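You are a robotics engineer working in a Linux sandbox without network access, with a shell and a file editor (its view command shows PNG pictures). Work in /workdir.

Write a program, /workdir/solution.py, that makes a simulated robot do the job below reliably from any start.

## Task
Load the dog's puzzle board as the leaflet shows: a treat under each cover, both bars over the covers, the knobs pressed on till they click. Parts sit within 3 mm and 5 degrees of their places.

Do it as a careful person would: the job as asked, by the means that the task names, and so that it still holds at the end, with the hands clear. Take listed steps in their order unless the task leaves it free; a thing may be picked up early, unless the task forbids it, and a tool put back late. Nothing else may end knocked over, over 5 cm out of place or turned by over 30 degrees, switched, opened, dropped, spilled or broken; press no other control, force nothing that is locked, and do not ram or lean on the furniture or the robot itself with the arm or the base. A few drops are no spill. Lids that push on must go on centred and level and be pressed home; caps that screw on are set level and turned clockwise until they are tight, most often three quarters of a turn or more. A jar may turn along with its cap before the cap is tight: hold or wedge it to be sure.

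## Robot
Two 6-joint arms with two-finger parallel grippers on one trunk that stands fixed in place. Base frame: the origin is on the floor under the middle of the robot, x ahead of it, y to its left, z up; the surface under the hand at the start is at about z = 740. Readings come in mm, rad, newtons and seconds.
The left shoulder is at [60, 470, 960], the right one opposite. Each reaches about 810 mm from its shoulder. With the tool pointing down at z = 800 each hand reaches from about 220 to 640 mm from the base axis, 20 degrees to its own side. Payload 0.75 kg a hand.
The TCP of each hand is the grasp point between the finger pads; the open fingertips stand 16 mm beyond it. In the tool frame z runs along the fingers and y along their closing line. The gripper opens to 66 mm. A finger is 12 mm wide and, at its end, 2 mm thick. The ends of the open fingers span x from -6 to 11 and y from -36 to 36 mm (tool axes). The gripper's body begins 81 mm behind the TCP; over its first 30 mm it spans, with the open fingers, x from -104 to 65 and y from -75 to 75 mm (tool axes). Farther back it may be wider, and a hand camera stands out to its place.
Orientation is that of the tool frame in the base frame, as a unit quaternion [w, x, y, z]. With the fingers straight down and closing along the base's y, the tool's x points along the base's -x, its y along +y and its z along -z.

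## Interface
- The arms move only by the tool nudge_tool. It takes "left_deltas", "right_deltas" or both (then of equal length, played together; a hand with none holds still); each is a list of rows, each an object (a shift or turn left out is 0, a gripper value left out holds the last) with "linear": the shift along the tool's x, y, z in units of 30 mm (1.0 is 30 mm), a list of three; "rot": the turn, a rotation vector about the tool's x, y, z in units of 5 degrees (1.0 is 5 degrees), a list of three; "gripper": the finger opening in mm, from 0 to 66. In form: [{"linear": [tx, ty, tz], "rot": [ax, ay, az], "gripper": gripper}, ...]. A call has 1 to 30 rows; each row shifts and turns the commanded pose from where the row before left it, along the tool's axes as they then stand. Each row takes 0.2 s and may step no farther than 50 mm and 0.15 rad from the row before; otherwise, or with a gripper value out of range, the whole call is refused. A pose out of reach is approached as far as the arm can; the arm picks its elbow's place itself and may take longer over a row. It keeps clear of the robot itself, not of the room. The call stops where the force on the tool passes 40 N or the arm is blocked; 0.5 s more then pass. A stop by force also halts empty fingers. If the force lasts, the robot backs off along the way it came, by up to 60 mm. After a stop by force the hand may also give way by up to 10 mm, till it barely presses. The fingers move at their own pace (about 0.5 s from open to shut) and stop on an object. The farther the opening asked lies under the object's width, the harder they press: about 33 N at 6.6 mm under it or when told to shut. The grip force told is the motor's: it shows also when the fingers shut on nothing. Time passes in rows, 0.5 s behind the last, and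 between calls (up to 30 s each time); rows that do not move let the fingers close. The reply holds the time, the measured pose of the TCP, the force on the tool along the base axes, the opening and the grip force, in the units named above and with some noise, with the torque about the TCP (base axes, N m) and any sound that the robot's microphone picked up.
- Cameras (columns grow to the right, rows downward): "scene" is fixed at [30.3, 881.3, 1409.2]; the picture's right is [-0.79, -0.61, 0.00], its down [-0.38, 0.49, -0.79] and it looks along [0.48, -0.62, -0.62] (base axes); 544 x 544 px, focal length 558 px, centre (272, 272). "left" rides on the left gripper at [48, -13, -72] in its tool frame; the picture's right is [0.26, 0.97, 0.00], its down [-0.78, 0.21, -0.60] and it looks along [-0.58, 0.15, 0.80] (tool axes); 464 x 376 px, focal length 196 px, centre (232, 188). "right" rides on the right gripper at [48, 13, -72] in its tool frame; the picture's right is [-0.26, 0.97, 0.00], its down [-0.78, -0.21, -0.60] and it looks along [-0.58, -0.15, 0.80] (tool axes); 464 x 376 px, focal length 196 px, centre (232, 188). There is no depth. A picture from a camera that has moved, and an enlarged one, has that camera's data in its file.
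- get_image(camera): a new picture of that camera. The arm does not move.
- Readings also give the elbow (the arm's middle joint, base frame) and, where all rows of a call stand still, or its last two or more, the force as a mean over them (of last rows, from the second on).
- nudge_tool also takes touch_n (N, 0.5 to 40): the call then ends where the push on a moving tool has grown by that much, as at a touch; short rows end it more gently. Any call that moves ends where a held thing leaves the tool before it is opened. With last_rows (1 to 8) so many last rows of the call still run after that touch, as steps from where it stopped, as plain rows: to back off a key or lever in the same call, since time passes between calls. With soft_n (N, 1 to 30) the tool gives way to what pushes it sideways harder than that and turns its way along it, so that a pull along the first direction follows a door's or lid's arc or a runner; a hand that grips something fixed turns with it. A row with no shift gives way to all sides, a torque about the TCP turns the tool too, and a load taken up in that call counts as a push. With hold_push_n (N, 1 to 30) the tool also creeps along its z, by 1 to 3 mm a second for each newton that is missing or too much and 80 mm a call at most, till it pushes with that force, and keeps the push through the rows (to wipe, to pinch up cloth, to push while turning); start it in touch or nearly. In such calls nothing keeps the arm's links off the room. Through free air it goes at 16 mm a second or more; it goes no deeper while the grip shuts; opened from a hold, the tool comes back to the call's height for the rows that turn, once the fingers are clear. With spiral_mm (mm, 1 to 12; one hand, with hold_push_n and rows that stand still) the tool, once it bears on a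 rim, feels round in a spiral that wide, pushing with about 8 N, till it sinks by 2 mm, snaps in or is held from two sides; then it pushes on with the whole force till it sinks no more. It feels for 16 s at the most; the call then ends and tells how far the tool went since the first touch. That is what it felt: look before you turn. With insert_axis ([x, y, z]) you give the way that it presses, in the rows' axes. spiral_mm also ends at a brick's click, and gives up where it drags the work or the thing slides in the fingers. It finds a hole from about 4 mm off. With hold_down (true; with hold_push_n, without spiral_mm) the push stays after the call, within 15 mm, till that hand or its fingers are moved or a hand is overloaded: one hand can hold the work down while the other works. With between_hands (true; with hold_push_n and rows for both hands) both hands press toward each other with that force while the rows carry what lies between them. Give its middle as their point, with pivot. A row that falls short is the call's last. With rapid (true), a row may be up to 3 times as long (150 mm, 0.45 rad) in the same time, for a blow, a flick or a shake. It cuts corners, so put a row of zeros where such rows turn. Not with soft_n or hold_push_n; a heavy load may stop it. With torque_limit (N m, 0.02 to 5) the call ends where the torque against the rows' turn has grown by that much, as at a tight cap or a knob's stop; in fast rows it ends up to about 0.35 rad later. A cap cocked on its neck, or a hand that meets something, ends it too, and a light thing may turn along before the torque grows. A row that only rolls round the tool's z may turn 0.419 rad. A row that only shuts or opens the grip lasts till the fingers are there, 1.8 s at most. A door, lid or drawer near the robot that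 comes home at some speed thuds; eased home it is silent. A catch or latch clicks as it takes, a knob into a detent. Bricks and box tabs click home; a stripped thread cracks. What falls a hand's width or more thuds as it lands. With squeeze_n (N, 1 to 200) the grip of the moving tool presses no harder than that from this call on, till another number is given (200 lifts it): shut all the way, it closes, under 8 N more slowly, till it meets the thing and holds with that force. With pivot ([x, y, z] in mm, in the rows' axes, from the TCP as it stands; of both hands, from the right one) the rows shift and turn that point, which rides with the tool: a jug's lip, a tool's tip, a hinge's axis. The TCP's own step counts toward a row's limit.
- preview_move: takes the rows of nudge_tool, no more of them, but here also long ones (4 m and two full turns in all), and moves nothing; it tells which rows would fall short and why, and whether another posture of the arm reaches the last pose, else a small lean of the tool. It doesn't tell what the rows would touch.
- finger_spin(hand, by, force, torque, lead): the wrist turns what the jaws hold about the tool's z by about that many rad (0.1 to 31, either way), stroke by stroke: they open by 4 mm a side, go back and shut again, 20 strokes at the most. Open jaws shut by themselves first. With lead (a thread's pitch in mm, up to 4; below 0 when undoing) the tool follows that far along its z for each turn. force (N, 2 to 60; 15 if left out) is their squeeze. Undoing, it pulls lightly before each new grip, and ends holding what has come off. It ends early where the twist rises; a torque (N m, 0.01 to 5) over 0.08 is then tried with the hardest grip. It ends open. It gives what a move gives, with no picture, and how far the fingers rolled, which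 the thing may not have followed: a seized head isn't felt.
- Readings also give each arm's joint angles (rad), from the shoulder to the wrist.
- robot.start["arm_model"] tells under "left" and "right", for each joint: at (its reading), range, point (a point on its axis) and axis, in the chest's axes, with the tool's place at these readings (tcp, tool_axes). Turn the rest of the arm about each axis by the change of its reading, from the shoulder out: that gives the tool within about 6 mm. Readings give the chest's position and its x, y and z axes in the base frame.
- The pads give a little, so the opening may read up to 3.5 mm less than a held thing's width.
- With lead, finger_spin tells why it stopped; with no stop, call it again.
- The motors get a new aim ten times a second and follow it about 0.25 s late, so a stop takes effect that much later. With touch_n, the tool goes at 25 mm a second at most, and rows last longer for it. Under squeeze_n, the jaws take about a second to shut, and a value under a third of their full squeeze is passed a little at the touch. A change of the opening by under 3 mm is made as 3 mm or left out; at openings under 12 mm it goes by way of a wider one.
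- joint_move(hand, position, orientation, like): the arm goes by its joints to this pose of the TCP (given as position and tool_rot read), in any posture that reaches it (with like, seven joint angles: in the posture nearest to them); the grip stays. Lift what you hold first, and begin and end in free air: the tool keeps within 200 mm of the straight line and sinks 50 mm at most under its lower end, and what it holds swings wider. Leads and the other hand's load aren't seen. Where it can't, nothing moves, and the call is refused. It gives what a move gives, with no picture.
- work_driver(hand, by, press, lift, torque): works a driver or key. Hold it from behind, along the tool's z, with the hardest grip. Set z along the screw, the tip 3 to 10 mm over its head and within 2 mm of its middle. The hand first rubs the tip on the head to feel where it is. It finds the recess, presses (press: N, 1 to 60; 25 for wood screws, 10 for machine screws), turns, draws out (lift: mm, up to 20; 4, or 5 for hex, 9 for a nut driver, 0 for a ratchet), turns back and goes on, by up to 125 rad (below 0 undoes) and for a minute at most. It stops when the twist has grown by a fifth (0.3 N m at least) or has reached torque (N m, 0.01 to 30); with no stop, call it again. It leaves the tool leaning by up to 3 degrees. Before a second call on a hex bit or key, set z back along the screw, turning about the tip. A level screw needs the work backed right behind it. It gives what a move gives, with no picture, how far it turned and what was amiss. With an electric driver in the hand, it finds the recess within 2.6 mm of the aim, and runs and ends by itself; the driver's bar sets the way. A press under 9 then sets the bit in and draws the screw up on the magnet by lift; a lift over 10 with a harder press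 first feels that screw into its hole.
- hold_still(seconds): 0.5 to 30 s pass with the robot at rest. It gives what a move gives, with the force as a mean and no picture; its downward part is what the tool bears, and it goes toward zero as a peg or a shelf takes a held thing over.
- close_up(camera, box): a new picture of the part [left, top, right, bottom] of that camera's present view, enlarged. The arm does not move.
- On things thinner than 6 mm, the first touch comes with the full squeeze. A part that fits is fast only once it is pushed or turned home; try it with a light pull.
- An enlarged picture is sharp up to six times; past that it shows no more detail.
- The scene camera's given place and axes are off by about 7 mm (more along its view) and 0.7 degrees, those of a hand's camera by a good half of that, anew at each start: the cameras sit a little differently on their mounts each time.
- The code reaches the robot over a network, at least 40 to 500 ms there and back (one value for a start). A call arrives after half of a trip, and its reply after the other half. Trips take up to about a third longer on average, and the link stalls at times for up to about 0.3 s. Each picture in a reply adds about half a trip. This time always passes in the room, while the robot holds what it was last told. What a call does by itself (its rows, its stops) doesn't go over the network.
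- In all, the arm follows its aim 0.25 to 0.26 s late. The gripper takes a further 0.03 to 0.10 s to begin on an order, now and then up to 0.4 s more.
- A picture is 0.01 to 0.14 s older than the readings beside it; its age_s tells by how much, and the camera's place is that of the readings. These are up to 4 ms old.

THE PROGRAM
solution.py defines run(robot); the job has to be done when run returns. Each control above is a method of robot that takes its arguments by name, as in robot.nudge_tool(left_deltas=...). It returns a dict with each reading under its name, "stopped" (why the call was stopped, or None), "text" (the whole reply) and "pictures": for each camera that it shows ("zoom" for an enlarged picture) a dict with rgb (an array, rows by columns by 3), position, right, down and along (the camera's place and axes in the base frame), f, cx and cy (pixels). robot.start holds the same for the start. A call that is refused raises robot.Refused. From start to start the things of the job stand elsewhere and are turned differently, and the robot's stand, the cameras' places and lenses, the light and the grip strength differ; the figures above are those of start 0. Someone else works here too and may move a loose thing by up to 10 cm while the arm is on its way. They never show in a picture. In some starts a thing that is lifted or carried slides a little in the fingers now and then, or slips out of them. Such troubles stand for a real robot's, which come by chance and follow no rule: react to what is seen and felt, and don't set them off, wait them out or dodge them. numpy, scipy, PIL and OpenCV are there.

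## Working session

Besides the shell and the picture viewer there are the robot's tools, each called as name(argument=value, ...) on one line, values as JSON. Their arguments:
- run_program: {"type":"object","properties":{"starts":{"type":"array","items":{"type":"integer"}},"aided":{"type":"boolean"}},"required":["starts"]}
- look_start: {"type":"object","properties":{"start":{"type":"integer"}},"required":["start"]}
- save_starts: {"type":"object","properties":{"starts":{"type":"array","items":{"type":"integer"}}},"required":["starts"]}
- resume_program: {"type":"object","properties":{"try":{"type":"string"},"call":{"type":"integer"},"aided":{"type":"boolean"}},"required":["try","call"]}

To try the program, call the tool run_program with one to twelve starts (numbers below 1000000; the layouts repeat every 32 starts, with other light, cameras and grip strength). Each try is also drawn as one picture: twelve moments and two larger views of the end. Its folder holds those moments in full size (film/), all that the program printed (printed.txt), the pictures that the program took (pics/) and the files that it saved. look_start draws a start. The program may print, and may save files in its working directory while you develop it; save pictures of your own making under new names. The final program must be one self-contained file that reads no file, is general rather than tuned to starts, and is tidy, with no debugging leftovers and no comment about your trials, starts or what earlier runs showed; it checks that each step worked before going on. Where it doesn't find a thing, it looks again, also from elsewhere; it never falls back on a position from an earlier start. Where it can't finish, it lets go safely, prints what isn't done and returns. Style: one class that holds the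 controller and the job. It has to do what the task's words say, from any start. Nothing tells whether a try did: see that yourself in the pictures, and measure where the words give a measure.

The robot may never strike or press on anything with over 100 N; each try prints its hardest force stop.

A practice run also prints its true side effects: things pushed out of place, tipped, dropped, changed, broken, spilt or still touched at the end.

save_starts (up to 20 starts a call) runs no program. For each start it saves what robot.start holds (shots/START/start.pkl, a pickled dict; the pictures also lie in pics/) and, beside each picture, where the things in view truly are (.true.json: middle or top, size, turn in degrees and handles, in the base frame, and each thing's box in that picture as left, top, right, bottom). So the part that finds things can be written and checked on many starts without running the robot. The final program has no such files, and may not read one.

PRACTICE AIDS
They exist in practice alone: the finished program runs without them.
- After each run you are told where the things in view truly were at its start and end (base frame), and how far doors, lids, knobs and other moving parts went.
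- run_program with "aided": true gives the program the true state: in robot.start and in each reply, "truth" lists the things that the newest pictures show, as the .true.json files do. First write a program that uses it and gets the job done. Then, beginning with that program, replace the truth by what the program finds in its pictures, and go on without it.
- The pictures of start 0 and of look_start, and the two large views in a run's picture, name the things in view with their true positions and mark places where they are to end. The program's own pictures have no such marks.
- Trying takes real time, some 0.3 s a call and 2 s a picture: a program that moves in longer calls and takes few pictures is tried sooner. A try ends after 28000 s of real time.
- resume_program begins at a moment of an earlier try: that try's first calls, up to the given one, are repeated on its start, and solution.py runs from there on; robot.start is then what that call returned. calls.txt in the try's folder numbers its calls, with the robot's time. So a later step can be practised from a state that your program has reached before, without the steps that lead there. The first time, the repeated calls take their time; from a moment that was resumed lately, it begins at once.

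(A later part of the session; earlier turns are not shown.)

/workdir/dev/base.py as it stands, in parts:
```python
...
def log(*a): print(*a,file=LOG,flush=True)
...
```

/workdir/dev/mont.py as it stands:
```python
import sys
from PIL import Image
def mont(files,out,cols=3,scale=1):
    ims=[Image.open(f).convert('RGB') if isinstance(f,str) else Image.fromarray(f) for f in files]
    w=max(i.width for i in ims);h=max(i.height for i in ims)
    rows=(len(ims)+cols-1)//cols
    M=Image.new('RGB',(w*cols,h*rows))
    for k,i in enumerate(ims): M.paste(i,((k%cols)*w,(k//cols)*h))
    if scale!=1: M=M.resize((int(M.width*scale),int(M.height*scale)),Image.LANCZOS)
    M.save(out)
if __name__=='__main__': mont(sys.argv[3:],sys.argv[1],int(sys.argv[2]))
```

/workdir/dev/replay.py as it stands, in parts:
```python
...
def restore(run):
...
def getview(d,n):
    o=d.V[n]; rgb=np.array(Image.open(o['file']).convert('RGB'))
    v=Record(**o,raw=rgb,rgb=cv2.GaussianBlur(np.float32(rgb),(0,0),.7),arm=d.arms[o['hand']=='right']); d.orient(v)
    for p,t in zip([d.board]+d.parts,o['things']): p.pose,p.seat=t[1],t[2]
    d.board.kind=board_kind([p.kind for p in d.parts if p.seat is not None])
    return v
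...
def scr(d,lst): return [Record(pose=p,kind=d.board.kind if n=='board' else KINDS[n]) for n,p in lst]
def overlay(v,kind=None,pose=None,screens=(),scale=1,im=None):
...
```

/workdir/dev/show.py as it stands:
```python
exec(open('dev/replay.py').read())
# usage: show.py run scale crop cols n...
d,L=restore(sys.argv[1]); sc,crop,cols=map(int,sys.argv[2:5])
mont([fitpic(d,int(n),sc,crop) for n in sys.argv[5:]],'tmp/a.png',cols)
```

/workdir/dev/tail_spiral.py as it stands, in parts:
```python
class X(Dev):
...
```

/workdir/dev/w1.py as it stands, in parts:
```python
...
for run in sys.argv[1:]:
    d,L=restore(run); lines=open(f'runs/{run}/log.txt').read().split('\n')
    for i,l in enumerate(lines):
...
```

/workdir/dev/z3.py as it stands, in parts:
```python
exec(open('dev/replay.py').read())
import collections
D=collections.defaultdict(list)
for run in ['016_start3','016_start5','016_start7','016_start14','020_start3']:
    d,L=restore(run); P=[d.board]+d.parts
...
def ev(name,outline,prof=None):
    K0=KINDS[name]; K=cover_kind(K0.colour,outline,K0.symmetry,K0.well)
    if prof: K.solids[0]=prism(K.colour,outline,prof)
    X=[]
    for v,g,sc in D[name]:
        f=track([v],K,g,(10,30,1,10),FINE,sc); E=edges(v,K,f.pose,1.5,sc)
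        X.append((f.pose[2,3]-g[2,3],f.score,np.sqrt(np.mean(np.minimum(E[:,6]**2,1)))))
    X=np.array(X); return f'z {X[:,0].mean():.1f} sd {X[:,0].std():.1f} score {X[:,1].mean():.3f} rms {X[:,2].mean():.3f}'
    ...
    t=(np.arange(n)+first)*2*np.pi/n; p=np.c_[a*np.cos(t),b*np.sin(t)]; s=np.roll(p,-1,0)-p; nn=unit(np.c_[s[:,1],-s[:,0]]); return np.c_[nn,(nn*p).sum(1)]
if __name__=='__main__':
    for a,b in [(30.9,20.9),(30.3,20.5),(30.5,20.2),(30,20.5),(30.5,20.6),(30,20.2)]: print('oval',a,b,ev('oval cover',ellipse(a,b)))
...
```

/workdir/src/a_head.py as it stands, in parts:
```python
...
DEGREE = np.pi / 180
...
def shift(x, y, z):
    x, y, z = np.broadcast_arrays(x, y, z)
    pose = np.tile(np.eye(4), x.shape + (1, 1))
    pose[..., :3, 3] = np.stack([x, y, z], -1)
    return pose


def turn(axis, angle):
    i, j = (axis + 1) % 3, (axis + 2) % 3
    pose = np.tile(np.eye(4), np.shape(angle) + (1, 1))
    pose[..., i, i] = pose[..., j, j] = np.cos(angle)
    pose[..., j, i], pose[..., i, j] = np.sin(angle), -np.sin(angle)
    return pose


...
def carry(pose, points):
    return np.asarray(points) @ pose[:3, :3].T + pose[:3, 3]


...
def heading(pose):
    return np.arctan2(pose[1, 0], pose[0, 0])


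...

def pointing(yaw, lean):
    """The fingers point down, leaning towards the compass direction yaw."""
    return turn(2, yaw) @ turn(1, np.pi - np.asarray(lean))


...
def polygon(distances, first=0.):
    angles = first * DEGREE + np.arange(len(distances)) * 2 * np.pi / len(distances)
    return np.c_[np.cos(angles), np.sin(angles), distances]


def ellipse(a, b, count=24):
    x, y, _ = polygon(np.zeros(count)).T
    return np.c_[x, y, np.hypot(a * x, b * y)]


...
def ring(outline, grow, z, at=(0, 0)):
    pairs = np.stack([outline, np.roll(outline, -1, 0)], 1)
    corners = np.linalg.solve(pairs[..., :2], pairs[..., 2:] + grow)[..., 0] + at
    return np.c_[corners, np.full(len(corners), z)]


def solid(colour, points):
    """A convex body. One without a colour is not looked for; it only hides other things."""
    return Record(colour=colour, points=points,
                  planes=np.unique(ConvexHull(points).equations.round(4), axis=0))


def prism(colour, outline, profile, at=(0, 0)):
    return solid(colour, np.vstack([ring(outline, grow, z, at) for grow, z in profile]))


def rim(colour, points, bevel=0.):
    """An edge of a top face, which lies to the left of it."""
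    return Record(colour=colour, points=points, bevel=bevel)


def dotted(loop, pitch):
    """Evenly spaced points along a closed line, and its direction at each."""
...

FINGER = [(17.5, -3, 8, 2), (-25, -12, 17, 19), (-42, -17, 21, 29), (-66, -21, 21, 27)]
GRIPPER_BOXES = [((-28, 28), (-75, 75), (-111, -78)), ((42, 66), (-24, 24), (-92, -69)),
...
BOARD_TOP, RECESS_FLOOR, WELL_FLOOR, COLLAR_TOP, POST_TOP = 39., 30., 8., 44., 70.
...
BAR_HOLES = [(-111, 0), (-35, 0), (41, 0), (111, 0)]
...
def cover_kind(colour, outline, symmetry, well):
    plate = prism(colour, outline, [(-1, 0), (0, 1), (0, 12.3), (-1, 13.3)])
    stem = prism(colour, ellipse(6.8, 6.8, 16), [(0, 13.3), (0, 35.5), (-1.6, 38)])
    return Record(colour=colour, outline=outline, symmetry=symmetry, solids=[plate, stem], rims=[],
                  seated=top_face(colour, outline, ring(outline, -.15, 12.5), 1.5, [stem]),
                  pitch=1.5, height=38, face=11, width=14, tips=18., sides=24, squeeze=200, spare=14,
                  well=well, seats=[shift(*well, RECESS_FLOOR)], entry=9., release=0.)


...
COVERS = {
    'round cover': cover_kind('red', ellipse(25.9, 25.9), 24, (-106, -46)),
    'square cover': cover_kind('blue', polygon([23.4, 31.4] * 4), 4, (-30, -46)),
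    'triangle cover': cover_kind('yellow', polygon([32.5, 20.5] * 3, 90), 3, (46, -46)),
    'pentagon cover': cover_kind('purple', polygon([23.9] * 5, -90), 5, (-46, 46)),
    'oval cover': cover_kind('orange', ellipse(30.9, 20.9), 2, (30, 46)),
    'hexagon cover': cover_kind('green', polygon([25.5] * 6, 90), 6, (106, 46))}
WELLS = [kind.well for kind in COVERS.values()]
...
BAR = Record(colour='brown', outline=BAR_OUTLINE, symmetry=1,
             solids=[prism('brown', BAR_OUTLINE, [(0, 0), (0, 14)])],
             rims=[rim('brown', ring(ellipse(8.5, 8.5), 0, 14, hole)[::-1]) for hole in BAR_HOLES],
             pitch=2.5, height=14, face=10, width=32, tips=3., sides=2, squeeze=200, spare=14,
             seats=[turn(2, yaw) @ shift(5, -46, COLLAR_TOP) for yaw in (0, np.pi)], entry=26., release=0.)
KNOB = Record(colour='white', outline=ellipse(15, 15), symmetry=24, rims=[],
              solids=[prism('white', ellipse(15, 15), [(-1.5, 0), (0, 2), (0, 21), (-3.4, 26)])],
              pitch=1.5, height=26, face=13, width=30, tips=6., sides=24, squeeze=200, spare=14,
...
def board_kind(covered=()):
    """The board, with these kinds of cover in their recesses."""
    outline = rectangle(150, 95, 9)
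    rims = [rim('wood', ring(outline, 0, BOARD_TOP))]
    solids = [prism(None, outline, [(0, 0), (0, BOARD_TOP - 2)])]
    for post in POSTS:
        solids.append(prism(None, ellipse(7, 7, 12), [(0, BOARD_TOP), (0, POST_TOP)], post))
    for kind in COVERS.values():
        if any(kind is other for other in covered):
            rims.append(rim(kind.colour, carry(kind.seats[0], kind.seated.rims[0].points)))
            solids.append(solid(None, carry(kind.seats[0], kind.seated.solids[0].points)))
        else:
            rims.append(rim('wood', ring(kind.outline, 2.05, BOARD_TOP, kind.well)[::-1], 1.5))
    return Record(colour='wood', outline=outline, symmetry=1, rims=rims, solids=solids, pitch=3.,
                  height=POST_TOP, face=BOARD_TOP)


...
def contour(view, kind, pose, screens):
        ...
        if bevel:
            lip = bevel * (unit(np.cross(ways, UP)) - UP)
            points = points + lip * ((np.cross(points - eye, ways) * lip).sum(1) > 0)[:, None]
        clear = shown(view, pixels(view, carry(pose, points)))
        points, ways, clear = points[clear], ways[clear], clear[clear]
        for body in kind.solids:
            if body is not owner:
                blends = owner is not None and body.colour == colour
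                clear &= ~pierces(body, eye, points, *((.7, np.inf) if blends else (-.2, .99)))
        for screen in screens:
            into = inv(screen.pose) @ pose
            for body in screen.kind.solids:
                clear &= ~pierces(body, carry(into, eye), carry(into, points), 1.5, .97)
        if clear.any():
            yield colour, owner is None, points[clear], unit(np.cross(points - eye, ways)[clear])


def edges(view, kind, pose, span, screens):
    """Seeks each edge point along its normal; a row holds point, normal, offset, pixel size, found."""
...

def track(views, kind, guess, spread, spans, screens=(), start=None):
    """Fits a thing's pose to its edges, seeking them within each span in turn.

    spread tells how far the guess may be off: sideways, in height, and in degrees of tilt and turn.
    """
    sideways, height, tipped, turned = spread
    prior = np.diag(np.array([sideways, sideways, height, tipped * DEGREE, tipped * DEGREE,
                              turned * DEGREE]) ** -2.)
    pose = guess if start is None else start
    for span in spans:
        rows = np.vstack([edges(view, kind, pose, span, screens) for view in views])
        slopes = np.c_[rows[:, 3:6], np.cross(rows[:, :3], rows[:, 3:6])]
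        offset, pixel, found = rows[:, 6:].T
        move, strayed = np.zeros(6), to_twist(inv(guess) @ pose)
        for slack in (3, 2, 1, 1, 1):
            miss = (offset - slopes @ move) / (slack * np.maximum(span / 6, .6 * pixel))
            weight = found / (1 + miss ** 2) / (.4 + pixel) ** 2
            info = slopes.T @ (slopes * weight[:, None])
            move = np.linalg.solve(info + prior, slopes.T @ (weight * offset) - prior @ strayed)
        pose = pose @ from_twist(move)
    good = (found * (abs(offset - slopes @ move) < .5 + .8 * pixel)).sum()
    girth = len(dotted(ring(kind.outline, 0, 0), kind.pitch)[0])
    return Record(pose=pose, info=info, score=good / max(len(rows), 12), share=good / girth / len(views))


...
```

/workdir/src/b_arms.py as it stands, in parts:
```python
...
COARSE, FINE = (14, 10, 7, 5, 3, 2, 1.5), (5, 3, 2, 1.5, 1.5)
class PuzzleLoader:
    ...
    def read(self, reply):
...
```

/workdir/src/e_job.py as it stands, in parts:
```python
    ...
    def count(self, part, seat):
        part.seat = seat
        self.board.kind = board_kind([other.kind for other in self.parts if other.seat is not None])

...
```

```bash
cd /workdir && cat > dev/z4.py <<'E'
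__name__='x'; exec(open('dev/z3.py').read())
prof=[(-1.3,0),(0,1.3),(0,12),(-1,13)]
for a in (23.9,23.6,23.4):
    for c in (29.5,28.5,27.8,27): print('pent',a,c,ev('pentagon cover',polygon([a,min(c,a/np.cos(np.pi/5)-.05)]*5,-90),prof))
for a in (20.5,20.2,19.9):
    for c in (32.5,32,31.5): print('tri',a,c,ev('triangle cover',polygon([c,a]*3,90),prof))
for a in (25.5,25.35):
    for c in (29.4,28.8,28.2): print('hex',a,c,ev('hexagon cover',polygon([a,min(c,a/np.cos(np.pi/6)-.05)]*6,90),prof))
for a in (23.4,):
    for c in (31.8,31.4,31): print('sq',a,c,ev('square cover',polygon([a,c]*4),prof))
for a,b in [(30.4,20.2),(30.5,20),(30.3,20.3)]: print('oval',a,b,ev('oval cover',ellipse(a,b),prof))
for r in (25.5,25.4): print('round',r,ev('round cover',ellipse(r,r),prof))
E
python3 dev/z4.py
```

```text
pent 23.9 29.5 z -1.7 sd 1.1 score 0.982 rms 0.362
pent 23.9 28.5 z -1.3 sd 1.1 score 0.986 rms 0.360
pent 23.9 27.8 z -0.9 sd 1.0 score 0.957 rms 0.411
pent 23.9 27 z -0.6 sd 1.0 score 0.896 rms 0.484
pent 23.6 29.5 z 0.2 sd 1.0 score 0.984 rms 0.364
pent 23.6 28.5 z 0.5 sd 1.1 score 0.990 rms 0.347
pent 23.6 27.8 z 0.8 sd 1.0 score 0.973 rms 0.379
pent 23.6 27 z 1.1 sd 0.9 score 0.928 rms 0.447
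pent 23.4 29.5 z 1.4 sd 1.1 score 0.979 rms 0.362
pent 23.4 28.5 z 1.6 sd 1.0 score 0.988 rms 0.348
pent 23.4 27.8 z 1.9 sd 1.0 score 0.987 rms 0.362
pent 23.4 27 z 2.3 sd 1.0 score 0.946 rms 0.427
tri 20.5 32.5 z -2.0 sd 0.9 score 0.972 rms 0.298
tri 20.5 32 z -1.4 sd 0.9 score 0.963 rms 0.332
tri 20.5 31.5 z -1.0 sd 0.8 score 0.936 rms 0.412
tri 20.2 32.5 z -0.6 sd 0.7 score 0.982 rms 0.333
tri 20.2 32 z 0.0 sd 0.8 score 0.974 rms 0.298
tri 20.2 31.5 z 0.6 sd 0.8 score 0.970 rms 0.327
tri 19.9 32.5 z 0.9 sd 0.8 score 0.943 rms 0.412
tri 19.9 32 z 1.4 sd 0.7 score 0.982 rms 0.318
tri 19.9 31.5 z 2.0 sd 0.8 score 0.977 rms 0.291
hex 25.5 29.4 z -0.6 sd 0.4 score 0.995 rms 0.260
hex 25.5 28.8 z -0.5 sd 0.4 score 0.996 rms 0.262
hex 25.5 28.2 z -0.3 sd 0.4 score 0.970 rms 0.317
hex 25.35 29.4 z 0.1 sd 0.5 score 0.996 rms 0.262
hex 25.35 28.8 z 0.2 sd 0.4 score 0.996 rms 0.253
hex 25.35 28.2 z 0.4 sd 0.5 score 0.984 rms 0.298
sq 23.4 31.8 z -0.3 sd 0.9 score 0.995 rms 0.278
sq 23.4 31.4 z -0.1 sd 0.9 score 0.999 rms 0.235
sq 23.4 31 z 0.1 sd 0.8 score 0.998 rms 0.230
oval 30.4 20.2 z -0.1 sd 0.9 score 0.928 rms 0.415
oval 30.5 20 z 0.2 sd 1.0 score 0.932 rms 0.431
oval 30.3 20.3 z -0.1 sd 0.9 score 0.927 rms 0.422
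round 25.5 z -0.3 sd 1.0 score 0.944 rms 0.394
round 25.4 z 0.2 sd 1.0 score 0.944 rms 0.393
```

```bash
cd /workdir && python3 - <<'E'
s=open('src/a_head.py').read()
s=s.replace("[(-1, 0), (0, 1), (0, 12.3), (-1, 13.3)])","[(-1.3, 0), (0, 1.3), (0, 12), (-1, 13)])").replace("[(0, 13.3), (0, 35.5)","[(0, 13), (0, 35.5)")
s=s.replace("ellipse(25.9, 25.9)","ellipse(25.45, 25.45)").replace("[23.4, 31.4]","[23.4, 31.3]").replace("[32.5, 20.5]","[32.1, 20.2]").replace("[23.9] * 5","[23.6] * 5").replace("ellipse(30.9, 20.9)","ellipse(30.4, 20.2)").replace("[25.5] * 6","[25.4] * 6")
s=s.replace("prism('white', ellipse(15, 15), [(-1.5, 0), (0, 2), (0, 21), (-3.4, 26)])","prism('white', ellipse(14.65, 14.65), [(-1.5, 0), (0, 2), (0, 20), (-3.4, 26)])")
open('src/a_head.py','w').write(s)
E
cat > dev/z5.py <<'E'
exec(open('dev/replay.py').read())
import collections
R=collections.defaultdict(list); Z=collections.defaultdict(list)
for run in ['016_start3','016_start5','016_start7','016_start14']:
    d,L=restore(run); P=[d.board]+d.parts
    for n,o in d.V.items():
        for k,g,p,sp,sc in o['fits']:
            if k==0:
                v=getview(d,n); K=d.board.kind; S=scr(d,sc); f=track([v],K,p,(8,2,.7,3),FINE[2:],S)
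                if f.score<.85: continue
                for i,r in enumerate(K.rims):
                    KK=Record(**vars(K)); KK.rims=[r]; E=edges(v,KK,f.pose,1.5,S); E=E[(E[:,8]>0)&(abs(E[:,6])<1.3)]
                    if len(E)>.7*len(dotted(r.points,3)[0]) or (i==0 and len(E)>60): R[i,r.colour].append(np.median(E[:,6]))
for k in sorted(R): print(k,len(R[k]),np.mean(R[k]).round(2),np.std(R[k]).round(2))
E
python3 dev/z5.py
```

```text
(0, 'wood') 104 -0.03 0.05
(1, 'red') 2 0.25 0.01
(1, 'wood') 9 -0.48 0.1
(2, 'blue') 10 0.09 0.05
(2, 'wood') 7 -0.22 0.17
(3, 'wood') 10 -0.43 0.1
(3, 'yellow') 3 0.14 0.12
(4, 'purple') 1 0.48 0.0
(4, 'wood') 12 -0.33 0.11
(5, 'orange') 16 0.29 0.09
(5, 'wood') 14 -0.5 0.11
(6, 'green') 3 -0.05 0.15
(6, 'wood') 6 -0.25 0.08
```

```bash
cd /workdir && sed -i 's/ring(kind.outline, 2.05, BOARD_TOP/ring(kind.outline, 2.4, BOARD_TOP/; s/ring(outline, -.15, 12.5), 1.5/ring(outline, 0, 12.4), 1.5/' src/a_head.py && grep -h "refit board" runs/016*/log.txt runs/020*/log.txt | awk '{print $6}' | sort -n | awk '{a[NR]=$1} END{for(i=1;i<=20;i++) printf "%s ",a[int(NR*i/20)]; print NR}'; grep -E "refit board .* score 0\.[67]" runs/016_start3/log.txt | cut -c1-120 | head; python3 dev/show.py 016_start3 2 0 2 219 393 2>&1 | tail -1
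```

```text
0.49 0.73 0.80 0.83 0.86 0.87 0.88 0.88 0.90 0.91 0.92 0.92 0.93 0.94 0.94 0.95 0.96 0.97 0.99 1.00 323
   [193] refit board True score 0.79 share 0.46 n2 moved [-0.2 -0.0  0.1 -0.1 -0.1 -0.1] z -0.3
   [219] refit board False score 0.68 share 0.37 n2 moved [ 0.0  0.0 -0.0 -0.2  0.1  0.1] z -0.3
   [223] refit board False score 0.67 share 0.37 n2 moved [ 0.0  0.1 -0.2 -0.2  0.1  0.1] z -0.5
   [225] refit board True score 0.79 share 0.52 n2 moved [ 0.1  0.0  0.1  0.1 -0.1 -0.0] z -0.2
   [227] refit board False score 0.67 share 0.37 n2 moved [-0.2  0.1 -0.5 -0.2  0.2  0.1] z -0.7
   [231] refit board True score 0.71 share 0.39 n2 moved [ 0.1 -0.1 -0.0 -0.2  0.1  0.1] z -0.5
   [287] refit board True score 0.73 share 0.35 n2 moved [-0.0  0.3 -0.5 -0.2  0.0  0.0] z -0.2
   [393] refit board False score 0.64 share 0.42 n2 moved [-1.4 -2.4  2.7 -0.3  0.1 -0.5] z 1.4
   [395] refit board True score 0.70 share 0.47 n2 moved [ 0.0 -1.6  2.2 -0.4  0.2 -0.1] z 1.0
   [397] refit board True score 0.71 share 0.38 n2 moved [-2.5  0.3 -0.5 -0.1  0.1  0.2] z 0.5
```

View /workdir/tmp/a.png

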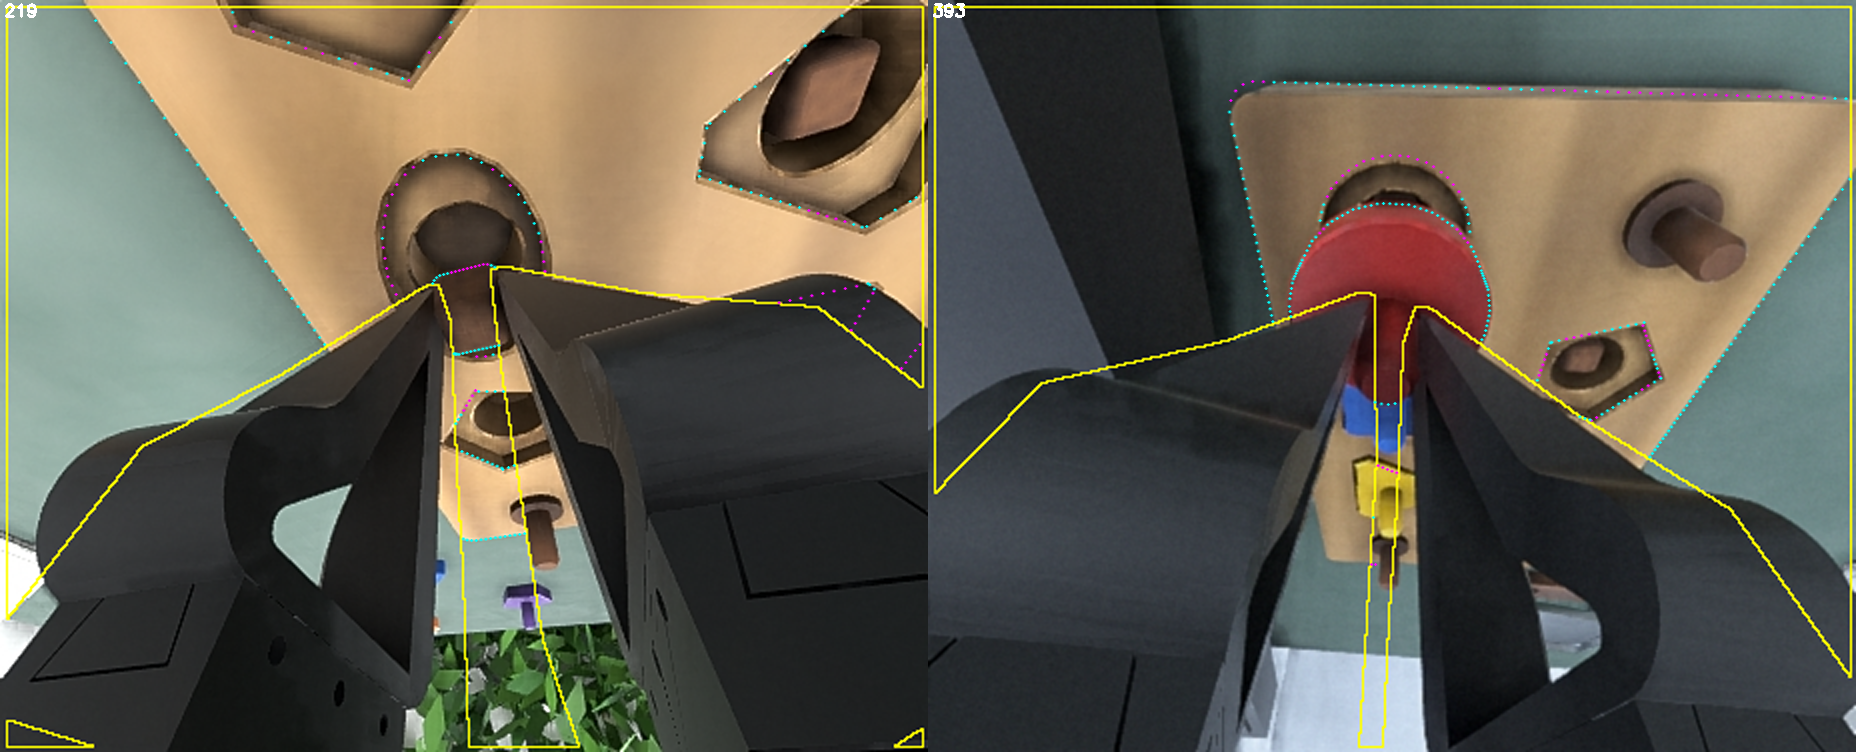

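```bash
cd /workdir && cat > dev/b1.py <<'E'
exec(open('dev/replay.py').read())
import re
from multiprocessing import Pool
FINGER[2]=(-42,-20,24,32)
EP=[]
for run in ['016_start3','016_start5','016_start7','016_start14','020_start3']:
    d,L=restore(run); txt=open(f'runs/{run}/log.txt').read()
    for m in re.finditer(r'\[(\d+)\] FIT (\w+).*?\[(.*?)\]',txt):
        n=int(m[1]); seat=np.array(m[3].split(),float)
        if n+2 in d.V and n+4 in d.V and all(any(f[0]==0 for f in d.V[k]['fits']) for k in (n+2,n+4)):
            vs=[]
            for k in (n+2,n+4):
                v=getview(d,k); f=next(f for f in v.fits if f[0]==0); vs.append((v,f[1],scr(d,f[4]),[p.kind for p in d.parts if p.seat is not None]))
            if abs(vs[0][1][2,3]-d.table)<4: EP.append((run,n,m[2],seat,vs))
print(len(EP))
def job(a):
    i,var=a; run,n,name,seat,vs=EP[i]; out=[]
    g=vs[0][1]; g=shift(*g[:2,3],restore_table[run])@turn(2,heading(g))
    for j,(v,_,S,cov) in enumerate(vs):
        K=board_kind(cov)
        if 'w' in var: K.rims+=[rim('wood',ring(ellipse(16,16),0,RECESS_FLOOR,k.well)[::-1]) for k in COVERS.values() if not any(k is c for c in cov)]; K.solids[0]=prism(None,K.outline,[(0,0),(0,29)])
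        sp=(8,.5,.2,3) if 't' in var else (8,2,.7,3)
        f=track([v],K,g@shift(1.5*(-1)**j,1.5*(-1)**(i+j),0),sp,FINE,S); out.append(f)
    e=carry(out[0].pose,seat)-carry(out[1].pose,seat)
    return np.r_[norm(e[:2]),e[2],(heading(out[0].pose)-heading(out[1].pose))/DEGREE,out[0].score,out[1].score]
restore_table={r:restore(r)[0].table for r in {e[0] for e in EP}}
def report(var):
    with Pool(8) as p: X=np.array(p.map(job,[(i,var) for i in range(len(EP))]))
    print(var,'lat pct',np.percentile(X[:,0],[50,80,90,97,100]),'z sd',X[:,1].std().round(2),'yaw sd',X[:,2].std().round(2),'score',np.percentile(X[:,3:],[0,5,50]))
    print('   worst',[(EP[i][0][4:],EP[i][1],EP[i][2],X[i,0].round(1)) for i in np.argsort(-X[:,0])[:6]])
if __name__=='__main__':
    for var in sys.argv[1:]: report(var)
E
nproc; python3 dev/b1.py a t w wt
```

```text
2
101
a lat pct [ 0.38  2.21 14.97 24.18 32.06] z sd 0.73 yaw sd 1.39 score [0.07 0.26 0.9 ]
   worst [('start7', 606, 'knob', np.float64(32.1)), ('start14', 661, 'knob', np.float64(31.4)), ('start7', 594, 'knob', np.float64(27.0)), ('start14', 659, 'knob', np.float64(24.2)), ('start14', 675, 'knob', np.float64(21.1)), ('start7', 604, 'knob', np.float64(20.6))]
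t lat pct [ 0.35  2.01 14.98 21.36 32.46] z sd 0.16 yaw sd 1.54 score [0.07 0.21 0.88]
   worst [('start7', 592, 'knob', np.float64(32.5)), ('start14', 659, 'knob', np.float64(26.9)), ('start14', 661, 'knob', np.float64(22.2)), ('start7', 606, 'knob', np.float64(21.4)), ('start7', 594, 'knob', np.float64(20.2)), ('start14', 665, 'knob', np.float64(16.5))]
w lat pct [ 0.35  2.21 14.97 24.18 32.06] z sd 0.71 yaw sd 1.39 score [0.07 0.26 0.89]
   worst [('start7', 606, 'knob', np.float64(32.1)), ('start14', 661, 'knob', np.float64(31.4)), ('start7', 594, 'knob', np.float64(27.0)), ('start14', 659, 'knob', np.float64(24.2)), ('start14', 675, 'knob', np.float64(21.1)), ('start7', 604, 'knob', np.float64(20.6))]
wt lat pct [ 0.36  2.01 14.98 21.36 32.46] z sd 0.17 yaw sd 1.54 score [0.07 0.21 0.88]
   worst [('start7', 592, 'knob', np.float64(32.5)), ('start14', 659, 'knob', np.float64(26.9)), ('start14', 661, 'knob', np.float64(22.2)), ('start7', 606, 'knob', np.float64(21.4)), ('start7', 594, 'knob', np.float64(20.2)), ('start14', 665, 'knob', np.float64(16.5))]
```

```bash
cd /workdir && sed -i "s/if abs(vs\[0\]\[1\]\[2,3\]-d.table)<4: EP/if abs(vs[0][1][2,3]-d.table)<4 and not (run=='016_start7' and n>589) and not (run=='016_start14' and n>655): EP/; s/Pool(8)/Pool(2)/; s/X\[i,0\].round(1))/float(X[i,0].round(1)))/" dev/b1.py && python3 dev/b1.py a t w wt
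```

```text
81
a lat pct [0.27 0.47 0.67 1.04 2.48] z sd 0.34 yaw sd 0.12 score [0.68 0.77 0.92]
   worst [('start3', 393, 'round', 2.5), ('start3', 486, 'round', 1.2), ('start3', 437, 'oval', 1.1), ('start5', 433, 'hexagon', 1.0), ('start5', 139, 'treat', 0.9), ('start5', 407, 'oval', 0.9)]
t lat pct [0.27 0.45 0.63 0.84 2.64] z sd 0.18 yaw sd 0.11 score [0.69 0.76 0.91]
   worst [('start3', 393, 'round', 2.6), ('start3', 486, 'round', 1.1), ('start14', 451, 'bar', 0.9), ('start5', 139, 'treat', 0.8), ('start5', 270, 'square', 0.7), ('start5', 407, 'oval', 0.7)]
w lat pct [0.3  0.48 0.63 0.9  2.55] z sd 0.3 yaw sd 0.11 score [0.74 0.79 0.91]
   worst [('start3', 393, 'round', 2.5), ('start3', 486, 'round', 1.1), ('start5', 139, 'treat', 0.9), ('start14', 451, 'bar', 0.9), ('start5', 407, 'oval', 0.8), ('start3', 437, 'oval', 0.7)]
wt lat pct [0.26 0.49 0.6  0.88 2.62] z sd 0.18 yaw sd 0.11 score [0.73 0.79 0.9 ]
   worst [('start3', 393, 'round', 2.6), ('start3', 486, 'round', 1.0), ('start5', 139, 'treat', 0.9), ('start14', 451, 'bar', 0.9), ('start3', 605, 'knob', 0.7), ('start3', 534, 'pentagon', 0.6)]
```

```bash
cd /workdir && mkdir -p old && cp -r src old/src_016 && python3 - <<'E'
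s=open('src/a_head.py').read()
def rep(a,b,cnt=1):
    global s
    assert s.count(a)>=1,a
    s=s.replace(a,b)
rep("(-42, -17, 21, 29)","(-42, -19, 23, 31)")
rep('''def pointing(yaw, lean):''','''def levelled(pose, height):
    return shift(*pose[:2, 3], height) @ turn(2, heading(pose))


def pointing(yaw, lean):''')
rep("""             solids=[prism('brown', BAR_OUTLINE, [(0, 0), (0, 14)])],
             rims=[rim('brown', ring(ellipse(8.5, 8.5), 0, 14, hole)[::-1]) for hole in BAR_HOLES],""",
"""             solids=[solid('brown', np.vstack([np.vstack([edge, dotted(edge, 20)[0]])
                                               for edge in (ring(BAR_OUTLINE, 0, z) for z in (0, 14))]))],
             rims=[rim('brown', ring(ellipse(10, 10), 0, 14, hole)[::-1], 1.5) for hole in BAR_HOLES],""")
rep('''def track(views, kind, guess, spread, spans, screens=(), start=None):
    """Fits a thing's pose to its edges, seeking them within each span in turn.

    spread tells how far the guess may be off: sideways, in height, and in degrees of tilt and turn.
    """
    sideways, height, tipped, turned = spread
    prior = np.diag(np.array([sideways, sideways, height, tipped * DEGREE, tipped * DEGREE,
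                              turned * DEGREE]) ** -2.)
    pose = guess if start is None else start
''','''def belief(shifts, turns, frame=np.eye(4)):
    """How firmly a guess is held that may be off by so many mm and degrees in this frame of the thing."""
    rotation, place = inv(frame)[:3, :3], inv(frame)[:3, 3]
    seen = np.block([[rotation, np.cross(place, rotation.T).T], [np.zeros((3, 3)), rotation]])
    seen /= np.r_[shifts, np.multiply(turns, DEGREE)][:, None]
    return seen.T @ seen


def standing(sideways, height, tipped, turned):
    return belief((sideways, sideways, height), (tipped, tipped, turned))


def track(views, kind, guess, prior, spans, screens=()):
    """Fits a thing's pose to its edges, seeking them within each span in turn.

    The score is the share of its visible edges that were found; share is their length in girths.
    """
    pose = guess
''')
rep("return Record(pose=pose, info=info, score=good / max(len(rows), 12), share=good / girth / len(views))",
    "return Record(pose=pose, info=info, score=good / max(len(rows), 12), share=good / girth,\n                  visible=len(rows) / girth)")
open('src/a_head.py','w').write(s)
E
cat > dev/g1.py <<'E'
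# bar models and flips in approach and in-hand views
exec(open('dev/replay.py').read())
for run in ['016_start3','016_start5','016_start7','016_start14']:
    d,L=restore(run); P=[d.board]+d.parts; c=0
    for n,o in d.V.items():
        for k,g,p,sp,sc in o['fits']:
            if P[k].name=='bar' and c<14:
                v=getview(d,n); c+=1; out=''
                for hole in ((10,1.5),(8.5,0),(9.5,1)):
                    K=Record(**vars(BAR)); K.rims=[rim('brown', ring(ellipse(hole[0],hole[0]), 0, 14, h)[::-1], hole[1]) for h in BAR_HOLES]
                    f=[track([v],K,p@turn(2,y),standing(3,2,1,2),FINE,scr(d,sc)) for y in (0,np.pi)]
                    out+=f' | {f[0].score:.2f} {f[1].score:.2f} dx {(inv(p)@f[0].pose)[0,3]:5.1f} {(inv(p)@f[1].pose)[0,3]:5.1f}'
                print(run[4:],n,sp[0],f'z {p[2,3]-d.table:4.0f} vis {f[0].visible:.2f}',out)
E
python3 dev/g1.py
```

```text
start3 501 10 z   -1 vis 1.02  | 0.94 0.87 dx  -0.2   5.2 | 0.94 0.93 dx  -0.0   5.1 | 0.94 0.89 dx  -0.1   5.1
start3 503 10 z   -1 vis 1.00  | 1.00 1.00 dx  -1.1  -1.1 | 0.96 0.92 dx   0.0   5.3 | 0.96 0.88 dx  -0.1   4.9
start3 509 3 z   49 vis 0.89  | 0.91 0.91 dx  -2.1  -2.1 | 0.82 0.82 dx  -0.1   5.3 | 0.84 0.74 dx   0.0   5.0
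start3 511 3 z  107 vis 0.88  | 0.95 0.95 dx  -3.0  -2.9 | 0.86 0.83 dx   0.0   1.7 | 0.82 0.82 dx  -0.2   1.5
start3 513 3 z   85 vis 0.90  | 0.97 0.97 dx  -1.4  -1.3 | 0.85 0.81 dx  -0.2   4.1 | 0.83 0.81 dx  -0.4   3.0
start3 523 5 z   43 vis 0.86  | 0.85 0.83 dx  -0.2   1.4 | 0.86 0.87 dx  -0.0   1.4 | 0.85 0.85 dx  -0.2   1.4
start3 526 10 z   -1 vis 1.06  | 0.95 0.87 dx  -0.4   5.2 | 0.96 0.91 dx   0.1   4.9 | 0.95 0.86 dx  -0.1   4.9
start3 528 10 z   -1 vis 1.02  | 1.00 1.00 dx  -0.6  -0.5 | 0.89 0.88 dx  -0.0   4.6 | 0.90 0.84 dx   0.1   4.5
start3 534 3 z   50 vis 0.88  | 1.00 1.00 dx  -1.9  -2.1 | 0.87 0.86 dx   0.0   3.5 | 0.87 0.84 dx   0.2   3.3
start3 536 3 z  107 vis 0.89  | 1.00 1.00 dx  -1.5  -1.5 | 0.86 0.84 dx  -0.2   2.8 | 0.84 0.81 dx  -0.3   1.4
start3 538 3 z   87 vis 0.89  | 0.99 0.99 dx  -1.8  -1.7 | 0.86 0.84 dx  -0.1   4.3 | 0.84 0.78 dx  -0.3   5.0
start3 554 5 z   44 vis 0.90  | 0.88 0.84 dx  -0.1   1.2 | 0.85 0.85 dx  -0.0   1.9 | 0.87 0.86 dx  -0.1   1.5
start5 451 10 z   -1 vis 1.01  | 0.97 0.87 dx  -0.2   4.9 | 0.97 0.93 dx   0.0   5.1 | 0.97 0.89 dx  -0.0   4.9
start5 453 10 z   -1 vis 0.98  | 1.00 1.00 dx  -0.8  -0.9 | 0.96 0.90 dx  -0.0   4.5 | 0.94 0.88 dx   0.0   4.5
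start5 459 3 z   51 vis 0.62  | 1.00 1.00 dx  -2.2  -2.3 | 0.89 0.86 dx  -0.0   4.9 | 1.00 1.00 dx  -1.6  -1.8
start5 461 3 z  111 vis 0.63  | 0.99 0.99 dx  -3.8  -4.0 | 0.91 0.85 dx  -0.1   1.5 | 0.99 0.99 dx  -3.2  -3.3
start5 463 3 z   85 vis 0.62  | 0.99 0.99 dx  -2.6  -2.7 | 0.90 0.83 dx  -0.0   2.1 | 1.00 1.00 dx  -2.1  -2.1
start5 481 5 z   43 vis 0.85  | 0.89 0.88 dx  -0.2   1.5 | 0.90 0.93 dx  -0.0   1.4 | 0.90 0.90 dx  -0.1   1.5
start5 484 10 z   -2 vis 1.11  | 0.89 0.83 dx  -0.3   4.8 | 0.90 0.85 dx   0.1   3.6 | 0.90 0.83 dx  -0.2   4.5
start5 486 10 z   -2 vis 1.04  | 0.97 0.97 dx  -0.7  -0.6 | 0.93 0.84 dx   0.0   4.5 | 0.93 0.79 dx  -0.4   5.2
start5 492 3 z   47 vis 0.90  | 0.87 0.88 dx  -1.4  -1.6 | 0.80 0.77 dx   0.0   2.3 | 0.78 0.72 dx   0.2   2.3
start7 470 10 z   -0 vis 1.04  | 0.98 0.90 dx  -0.1   5.4 | 0.98 0.91 dx  -0.0   5.3 | 0.98 0.89 dx  -0.0   5.4
start7 472 10 z   -1 vis 1.00  | 1.00 1.00 dx  -1.3  -1.3 | 0.98 0.92 dx  -0.0   5.2 | 0.98 0.91 dx  -0.2   5.5
start7 478 3 z   53 vis 0.90  | 1.00 1.00 dx  -4.1  -4.2 | 0.83 0.79 dx  -0.6   3.7 | 0.81 0.76 dx  -0.8   1.9
start7 481 3 z  109 vis 0.88  | 0.79 0.79 dx  -1.1  -1.2 | 0.79 0.71 dx   0.0   2.5 | 0.74 0.70 dx  -0.1   2.5
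start7 483 3 z   86 vis 0.90  | 0.81 0.81 dx  -1.5  -1.8 | 0.71 0.72 dx  -0.0   2.3 | 0.74 0.71 dx  -3.4   2.1
start7 501 5 z   42 vis 0.92  | 0.72 0.69 dx  -0.1   1.4 | 0.71 0.71 dx   0.0   1.4 | 0.73 0.72 dx  -0.1   1.4
start7 505 10 z   42 vis 0.82  | 0.90 0.91 dx   0.2   1.8 | 0.91 0.91 dx   0.1   1.4 | 0.90 0.91 dx   0.2   1.6
start7 507 10 z   42 vis 0.77  | 0.92 0.90 dx   1.4   1.1 | 0.88 0.87 dx   0.0   1.8 | 0.87 0.85 dx   0.2   2.1
start7 512 3 z   94 vis 0.78  | 0.93 0.94 dx   2.4   2.4 | 0.86 0.83 dx  -0.1   5.1 | 0.77 0.82 dx   0.5   5.1
start7 514 3 z  114 vis 0.81  | 0.99 1.00 dx   5.0   4.9 | 0.84 0.84 dx  -0.4   5.3 | 0.80 0.96 dx   2.3   4.5
start7 516 3 z   78 vis 0.81  | 0.95 0.95 dx   2.6   2.6 | 0.85 0.85 dx   0.4   5.6 | 0.80 0.80 dx   1.3   5.4
start7 528 5 z   42 vis 0.85  | 0.90 0.91 dx   0.1   5.5 | 0.93 0.89 dx   0.0   4.7 | 0.91 0.91 dx   0.1   5.3
start7 531 10 z   -1 vis 0.93  | 0.99 0.92 dx  -0.2   5.2 | 0.99 0.92 dx   0.1   5.4 | 0.99 0.92 dx  -0.2   5.2
start7 533 10 z    0 vis 0.99  | 1.00 0.97 dx  -2.5  -3.8 | 0.97 0.91 dx  -0.8   4.9 | 0.97 0.90 dx  -1.0   4.9
start14 427 10 z   -0 vis 1.03  | 0.94 0.93 dx   0.2   5.6 | 0.95 0.91 dx  -0.0   5.3 | 0.96 0.93 dx   0.0   5.4
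start14 429 10 z   -1 vis 1.01  | 1.00 1.00 dx   0.5   0.4 | 0.96 0.95 dx   0.0   5.5 | 0.98 0.94 dx   0.1   5.7
start14 435 3 z   54 vis 0.63  | 0.95 0.96 dx   5.8   6.0 | 0.82 0.84 dx   1.4   6.5 | 0.95 0.97 dx   5.6   5.7
start14 437 3 z  108 vis 0.63  | 0.89 0.93 dx   5.4   4.5 | 0.85 0.80 dx   1.2   6.8 | 0.91 0.92 dx   5.2   4.2
start14 439 3 z   84 vis 0.63  | 0.97 0.99 dx   5.4   5.3 | 0.90 0.87 dx   1.3   6.8 | 0.95 0.98 dx   4.5   5.0
start14 453 3 z  108 vis 0.63  | 0.87 0.89 dx   5.3   5.2 | 0.84 0.79 dx   1.4   7.0 | 0.89 0.89 dx   5.2   5.1
start14 455 3 z   83 vis 0.63  | 0.93 0.95 dx   5.0   4.9 | 0.84 0.90 dx   2.0   6.6 | 0.94 0.97 dx   4.1   4.7
start14 465 3 z  107 vis 0.63  | 0.90 0.91 dx   5.9   6.0 | 0.84 0.84 dx   2.0   7.4 | 0.93 0.92 dx   6.1   6.1
start14 467 3 z   79 vis 0.63  | 0.97 0.97 dx   3.0   3.6 | 0.95 0.94 dx   1.0   6.6 | 0.99 0.98 dx   2.6   3.9
start14 476 3 z  107 vis 0.63  | 0.92 0.91 dx   5.3   6.0 | 0.83 0.85 dx   2.1   7.5 | 0.93 0.93 dx   5.0   6.0
start14 478 3 z   83 vis 0.63  | 0.94 0.93 dx   5.0   4.9 | 0.88 0.89 dx   2.4   7.3 | 0.95 0.93 dx   4.7   4.8
start14 489 3 z  108 vis 0.64  | 0.91 0.89 dx   5.4   5.7 | 0.83 0.84 dx   1.6   7.2 | 0.91 0.91 dx   5.5   5.6
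start14 491 3 z   80 vis 0.64  | 0.97 0.96 dx   3.7   3.9 | 0.92 0.89 dx   0.6   6.1 | 0.99 0.97 dx   3.2   3.9
start14 506 3 z  108 vis 0.63  | 0.87 0.88 dx   5.1   5.0 | 0.82 0.75 dx   0.9   6.5 | 0.87 0.88 dx   4.6   4.5
```

```bash
cd /workdir && sed -i 's/else (-.2, .99)))/else (-.2 - bevel, .99)))/' src/a_head.py && python3 dev/g1.py | awk 'NR%2==1' | head -30 && cat > dev/g2.py <<'E'
exec(open('dev/replay.py').read())
ims=[]
for run,n in [('016_start3',503),('016_start3',513),('016_start14',429),('016_start14',439)]:
    d,L=restore(run); P=[d.board]+d.parts; v=getview(d,n)
    k,g,p,sp,sc=next(f for f in v.fits if P[f[0]].name=='bar')
    f=max((track([v],BAR,p@turn(2,y),standing(3,2,1,2),FINE,scr(d,sc)) for y in (0,np.pi)),key=lambda f:f.score)
    ims.append(overlay(v,BAR,f.pose,scr(d,sc),3)[:800,400:1000])
mont(ims,'tmp/a.png',4)
E
python3 dev/g2.py
```

```text
start3 501 10 z   -1 vis 1.02  | 0.94 0.87 dx  -0.2   5.2 | 0.94 0.93 dx  -0.0   5.1 | 0.94 0.89 dx  -0.1   5.1
start3 509 3 z   49 vis 0.89  | 0.82 0.72 dx  -0.7   4.9 | 0.82 0.82 dx  -0.1   5.3 | 0.84 0.74 dx   0.0   5.0
start3 513 3 z   85 vis 0.90  | 0.83 0.76 dx  -0.7   2.9 | 0.85 0.81 dx  -0.2   4.1 | 0.83 0.81 dx  -0.4   3.0
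start3 526 10 z   -1 vis 1.06  | 0.95 0.87 dx  -0.4   5.2 | 0.96 0.91 dx   0.1   4.9 | 0.95 0.86 dx  -0.1   4.9
start3 534 3 z   50 vis 0.88  | 0.87 0.76 dx  -1.9   3.6 | 0.87 0.86 dx   0.0   3.5 | 0.87 0.84 dx   0.2   3.3
start3 538 3 z   87 vis 0.89  | 0.85 0.73 dx  -0.3   5.3 | 0.86 0.84 dx  -0.1   4.3 | 0.84 0.78 dx  -0.3   5.0
start5 451 10 z   -1 vis 1.01  | 0.97 0.87 dx  -0.2   4.9 | 0.97 0.93 dx   0.0   5.1 | 0.97 0.89 dx  -0.0   4.9
start5 459 3 z   51 vis 0.89  | 0.86 0.74 dx   0.0   4.4 | 0.89 0.86 dx  -0.0   4.9 | 0.87 0.79 dx   0.0   4.5
start5 463 3 z   85 vis 0.89  | 0.87 0.81 dx  -3.3   2.0 | 0.90 0.83 dx  -0.0   2.1 | 0.87 0.85 dx  -0.8   2.0
start5 484 10 z   -2 vis 1.11  | 0.89 0.83 dx  -0.3   4.8 | 0.90 0.85 dx   0.1   3.6 | 0.90 0.83 dx  -0.2   4.5
start5 492 3 z   47 vis 0.90  | 0.77 0.67 dx  -1.9   3.2 | 0.80 0.77 dx   0.0   2.3 | 0.78 0.72 dx   0.2   2.3
start7 472 10 z   -1 vis 1.00  | 0.98 0.89 dx  -0.3   5.7 | 0.98 0.92 dx  -0.0   5.2 | 0.98 0.91 dx  -0.2   5.5
start7 481 3 z  109 vis 0.88  | 0.76 0.69 dx  -0.6   2.4 | 0.79 0.71 dx   0.0   2.5 | 0.74 0.70 dx  -0.1   2.5
start7 501 5 z   42 vis 0.92  | 0.72 0.69 dx  -0.1   1.4 | 0.71 0.71 dx   0.0   1.4 | 0.73 0.72 dx  -0.1   1.4
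start7 507 10 z   42 vis 0.77  | 0.89 0.85 dx   0.2   2.3 | 0.88 0.87 dx   0.0   1.8 | 0.87 0.85 dx   0.2   2.1
start7 514 3 z  114 vis 0.73  | 0.79 0.83 dx   0.2   5.7 | 0.84 0.84 dx  -0.4   5.3 | 0.81 0.85 dx   0.2   5.6
start7 528 5 z   42 vis 0.85  | 0.90 0.91 dx   0.1   5.5 | 0.93 0.89 dx   0.0   4.7 | 0.91 0.91 dx   0.1   5.3
start7 533 10 z    0 vis 0.99  | 0.95 0.89 dx  -1.4   4.7 | 0.97 0.91 dx  -0.8   4.9 | 0.97 0.90 dx  -1.0   4.9
start14 429 10 z   -1 vis 1.01  | 0.98 0.94 dx   0.3   5.7 | 0.96 0.95 dx   0.0   5.5 | 0.98 0.94 dx   0.1   5.7
start14 437 3 z  108 vis 0.87  | 0.81 0.77 dx   2.6   6.9 | 0.85 0.80 dx   1.2   6.8 | 0.84 0.79 dx   2.6   6.8
start14 453 3 z  108 vis 0.87  | 0.82 0.74 dx   3.0   7.1 | 0.84 0.79 dx   1.4   7.0 | 0.83 0.78 dx   3.0   7.0
start14 465 3 z  107 vis 0.87  | 0.78 0.78 dx   2.2   6.8 | 0.84 0.84 dx   2.0   7.4 | 0.83 0.82 dx   3.5   7.5
start14 476 3 z  107 vis 0.87  | 0.84 0.80 dx   3.7   7.7 | 0.83 0.85 dx   2.1   7.5 | 0.85 0.83 dx   3.6   7.1
start14 489 3 z  108 vis 0.87  | 0.80 0.77 dx   3.3   7.3 | 0.83 0.84 dx   1.6   7.2 | 0.80 0.79 dx   2.2   7.2
start14 506 3 z  108 vis 0.87  | 0.69 0.74 dx   0.7   6.5 | 0.82 0.75 dx   0.9   6.5 | 0.72 0.74 dx   0.8   6.4
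```

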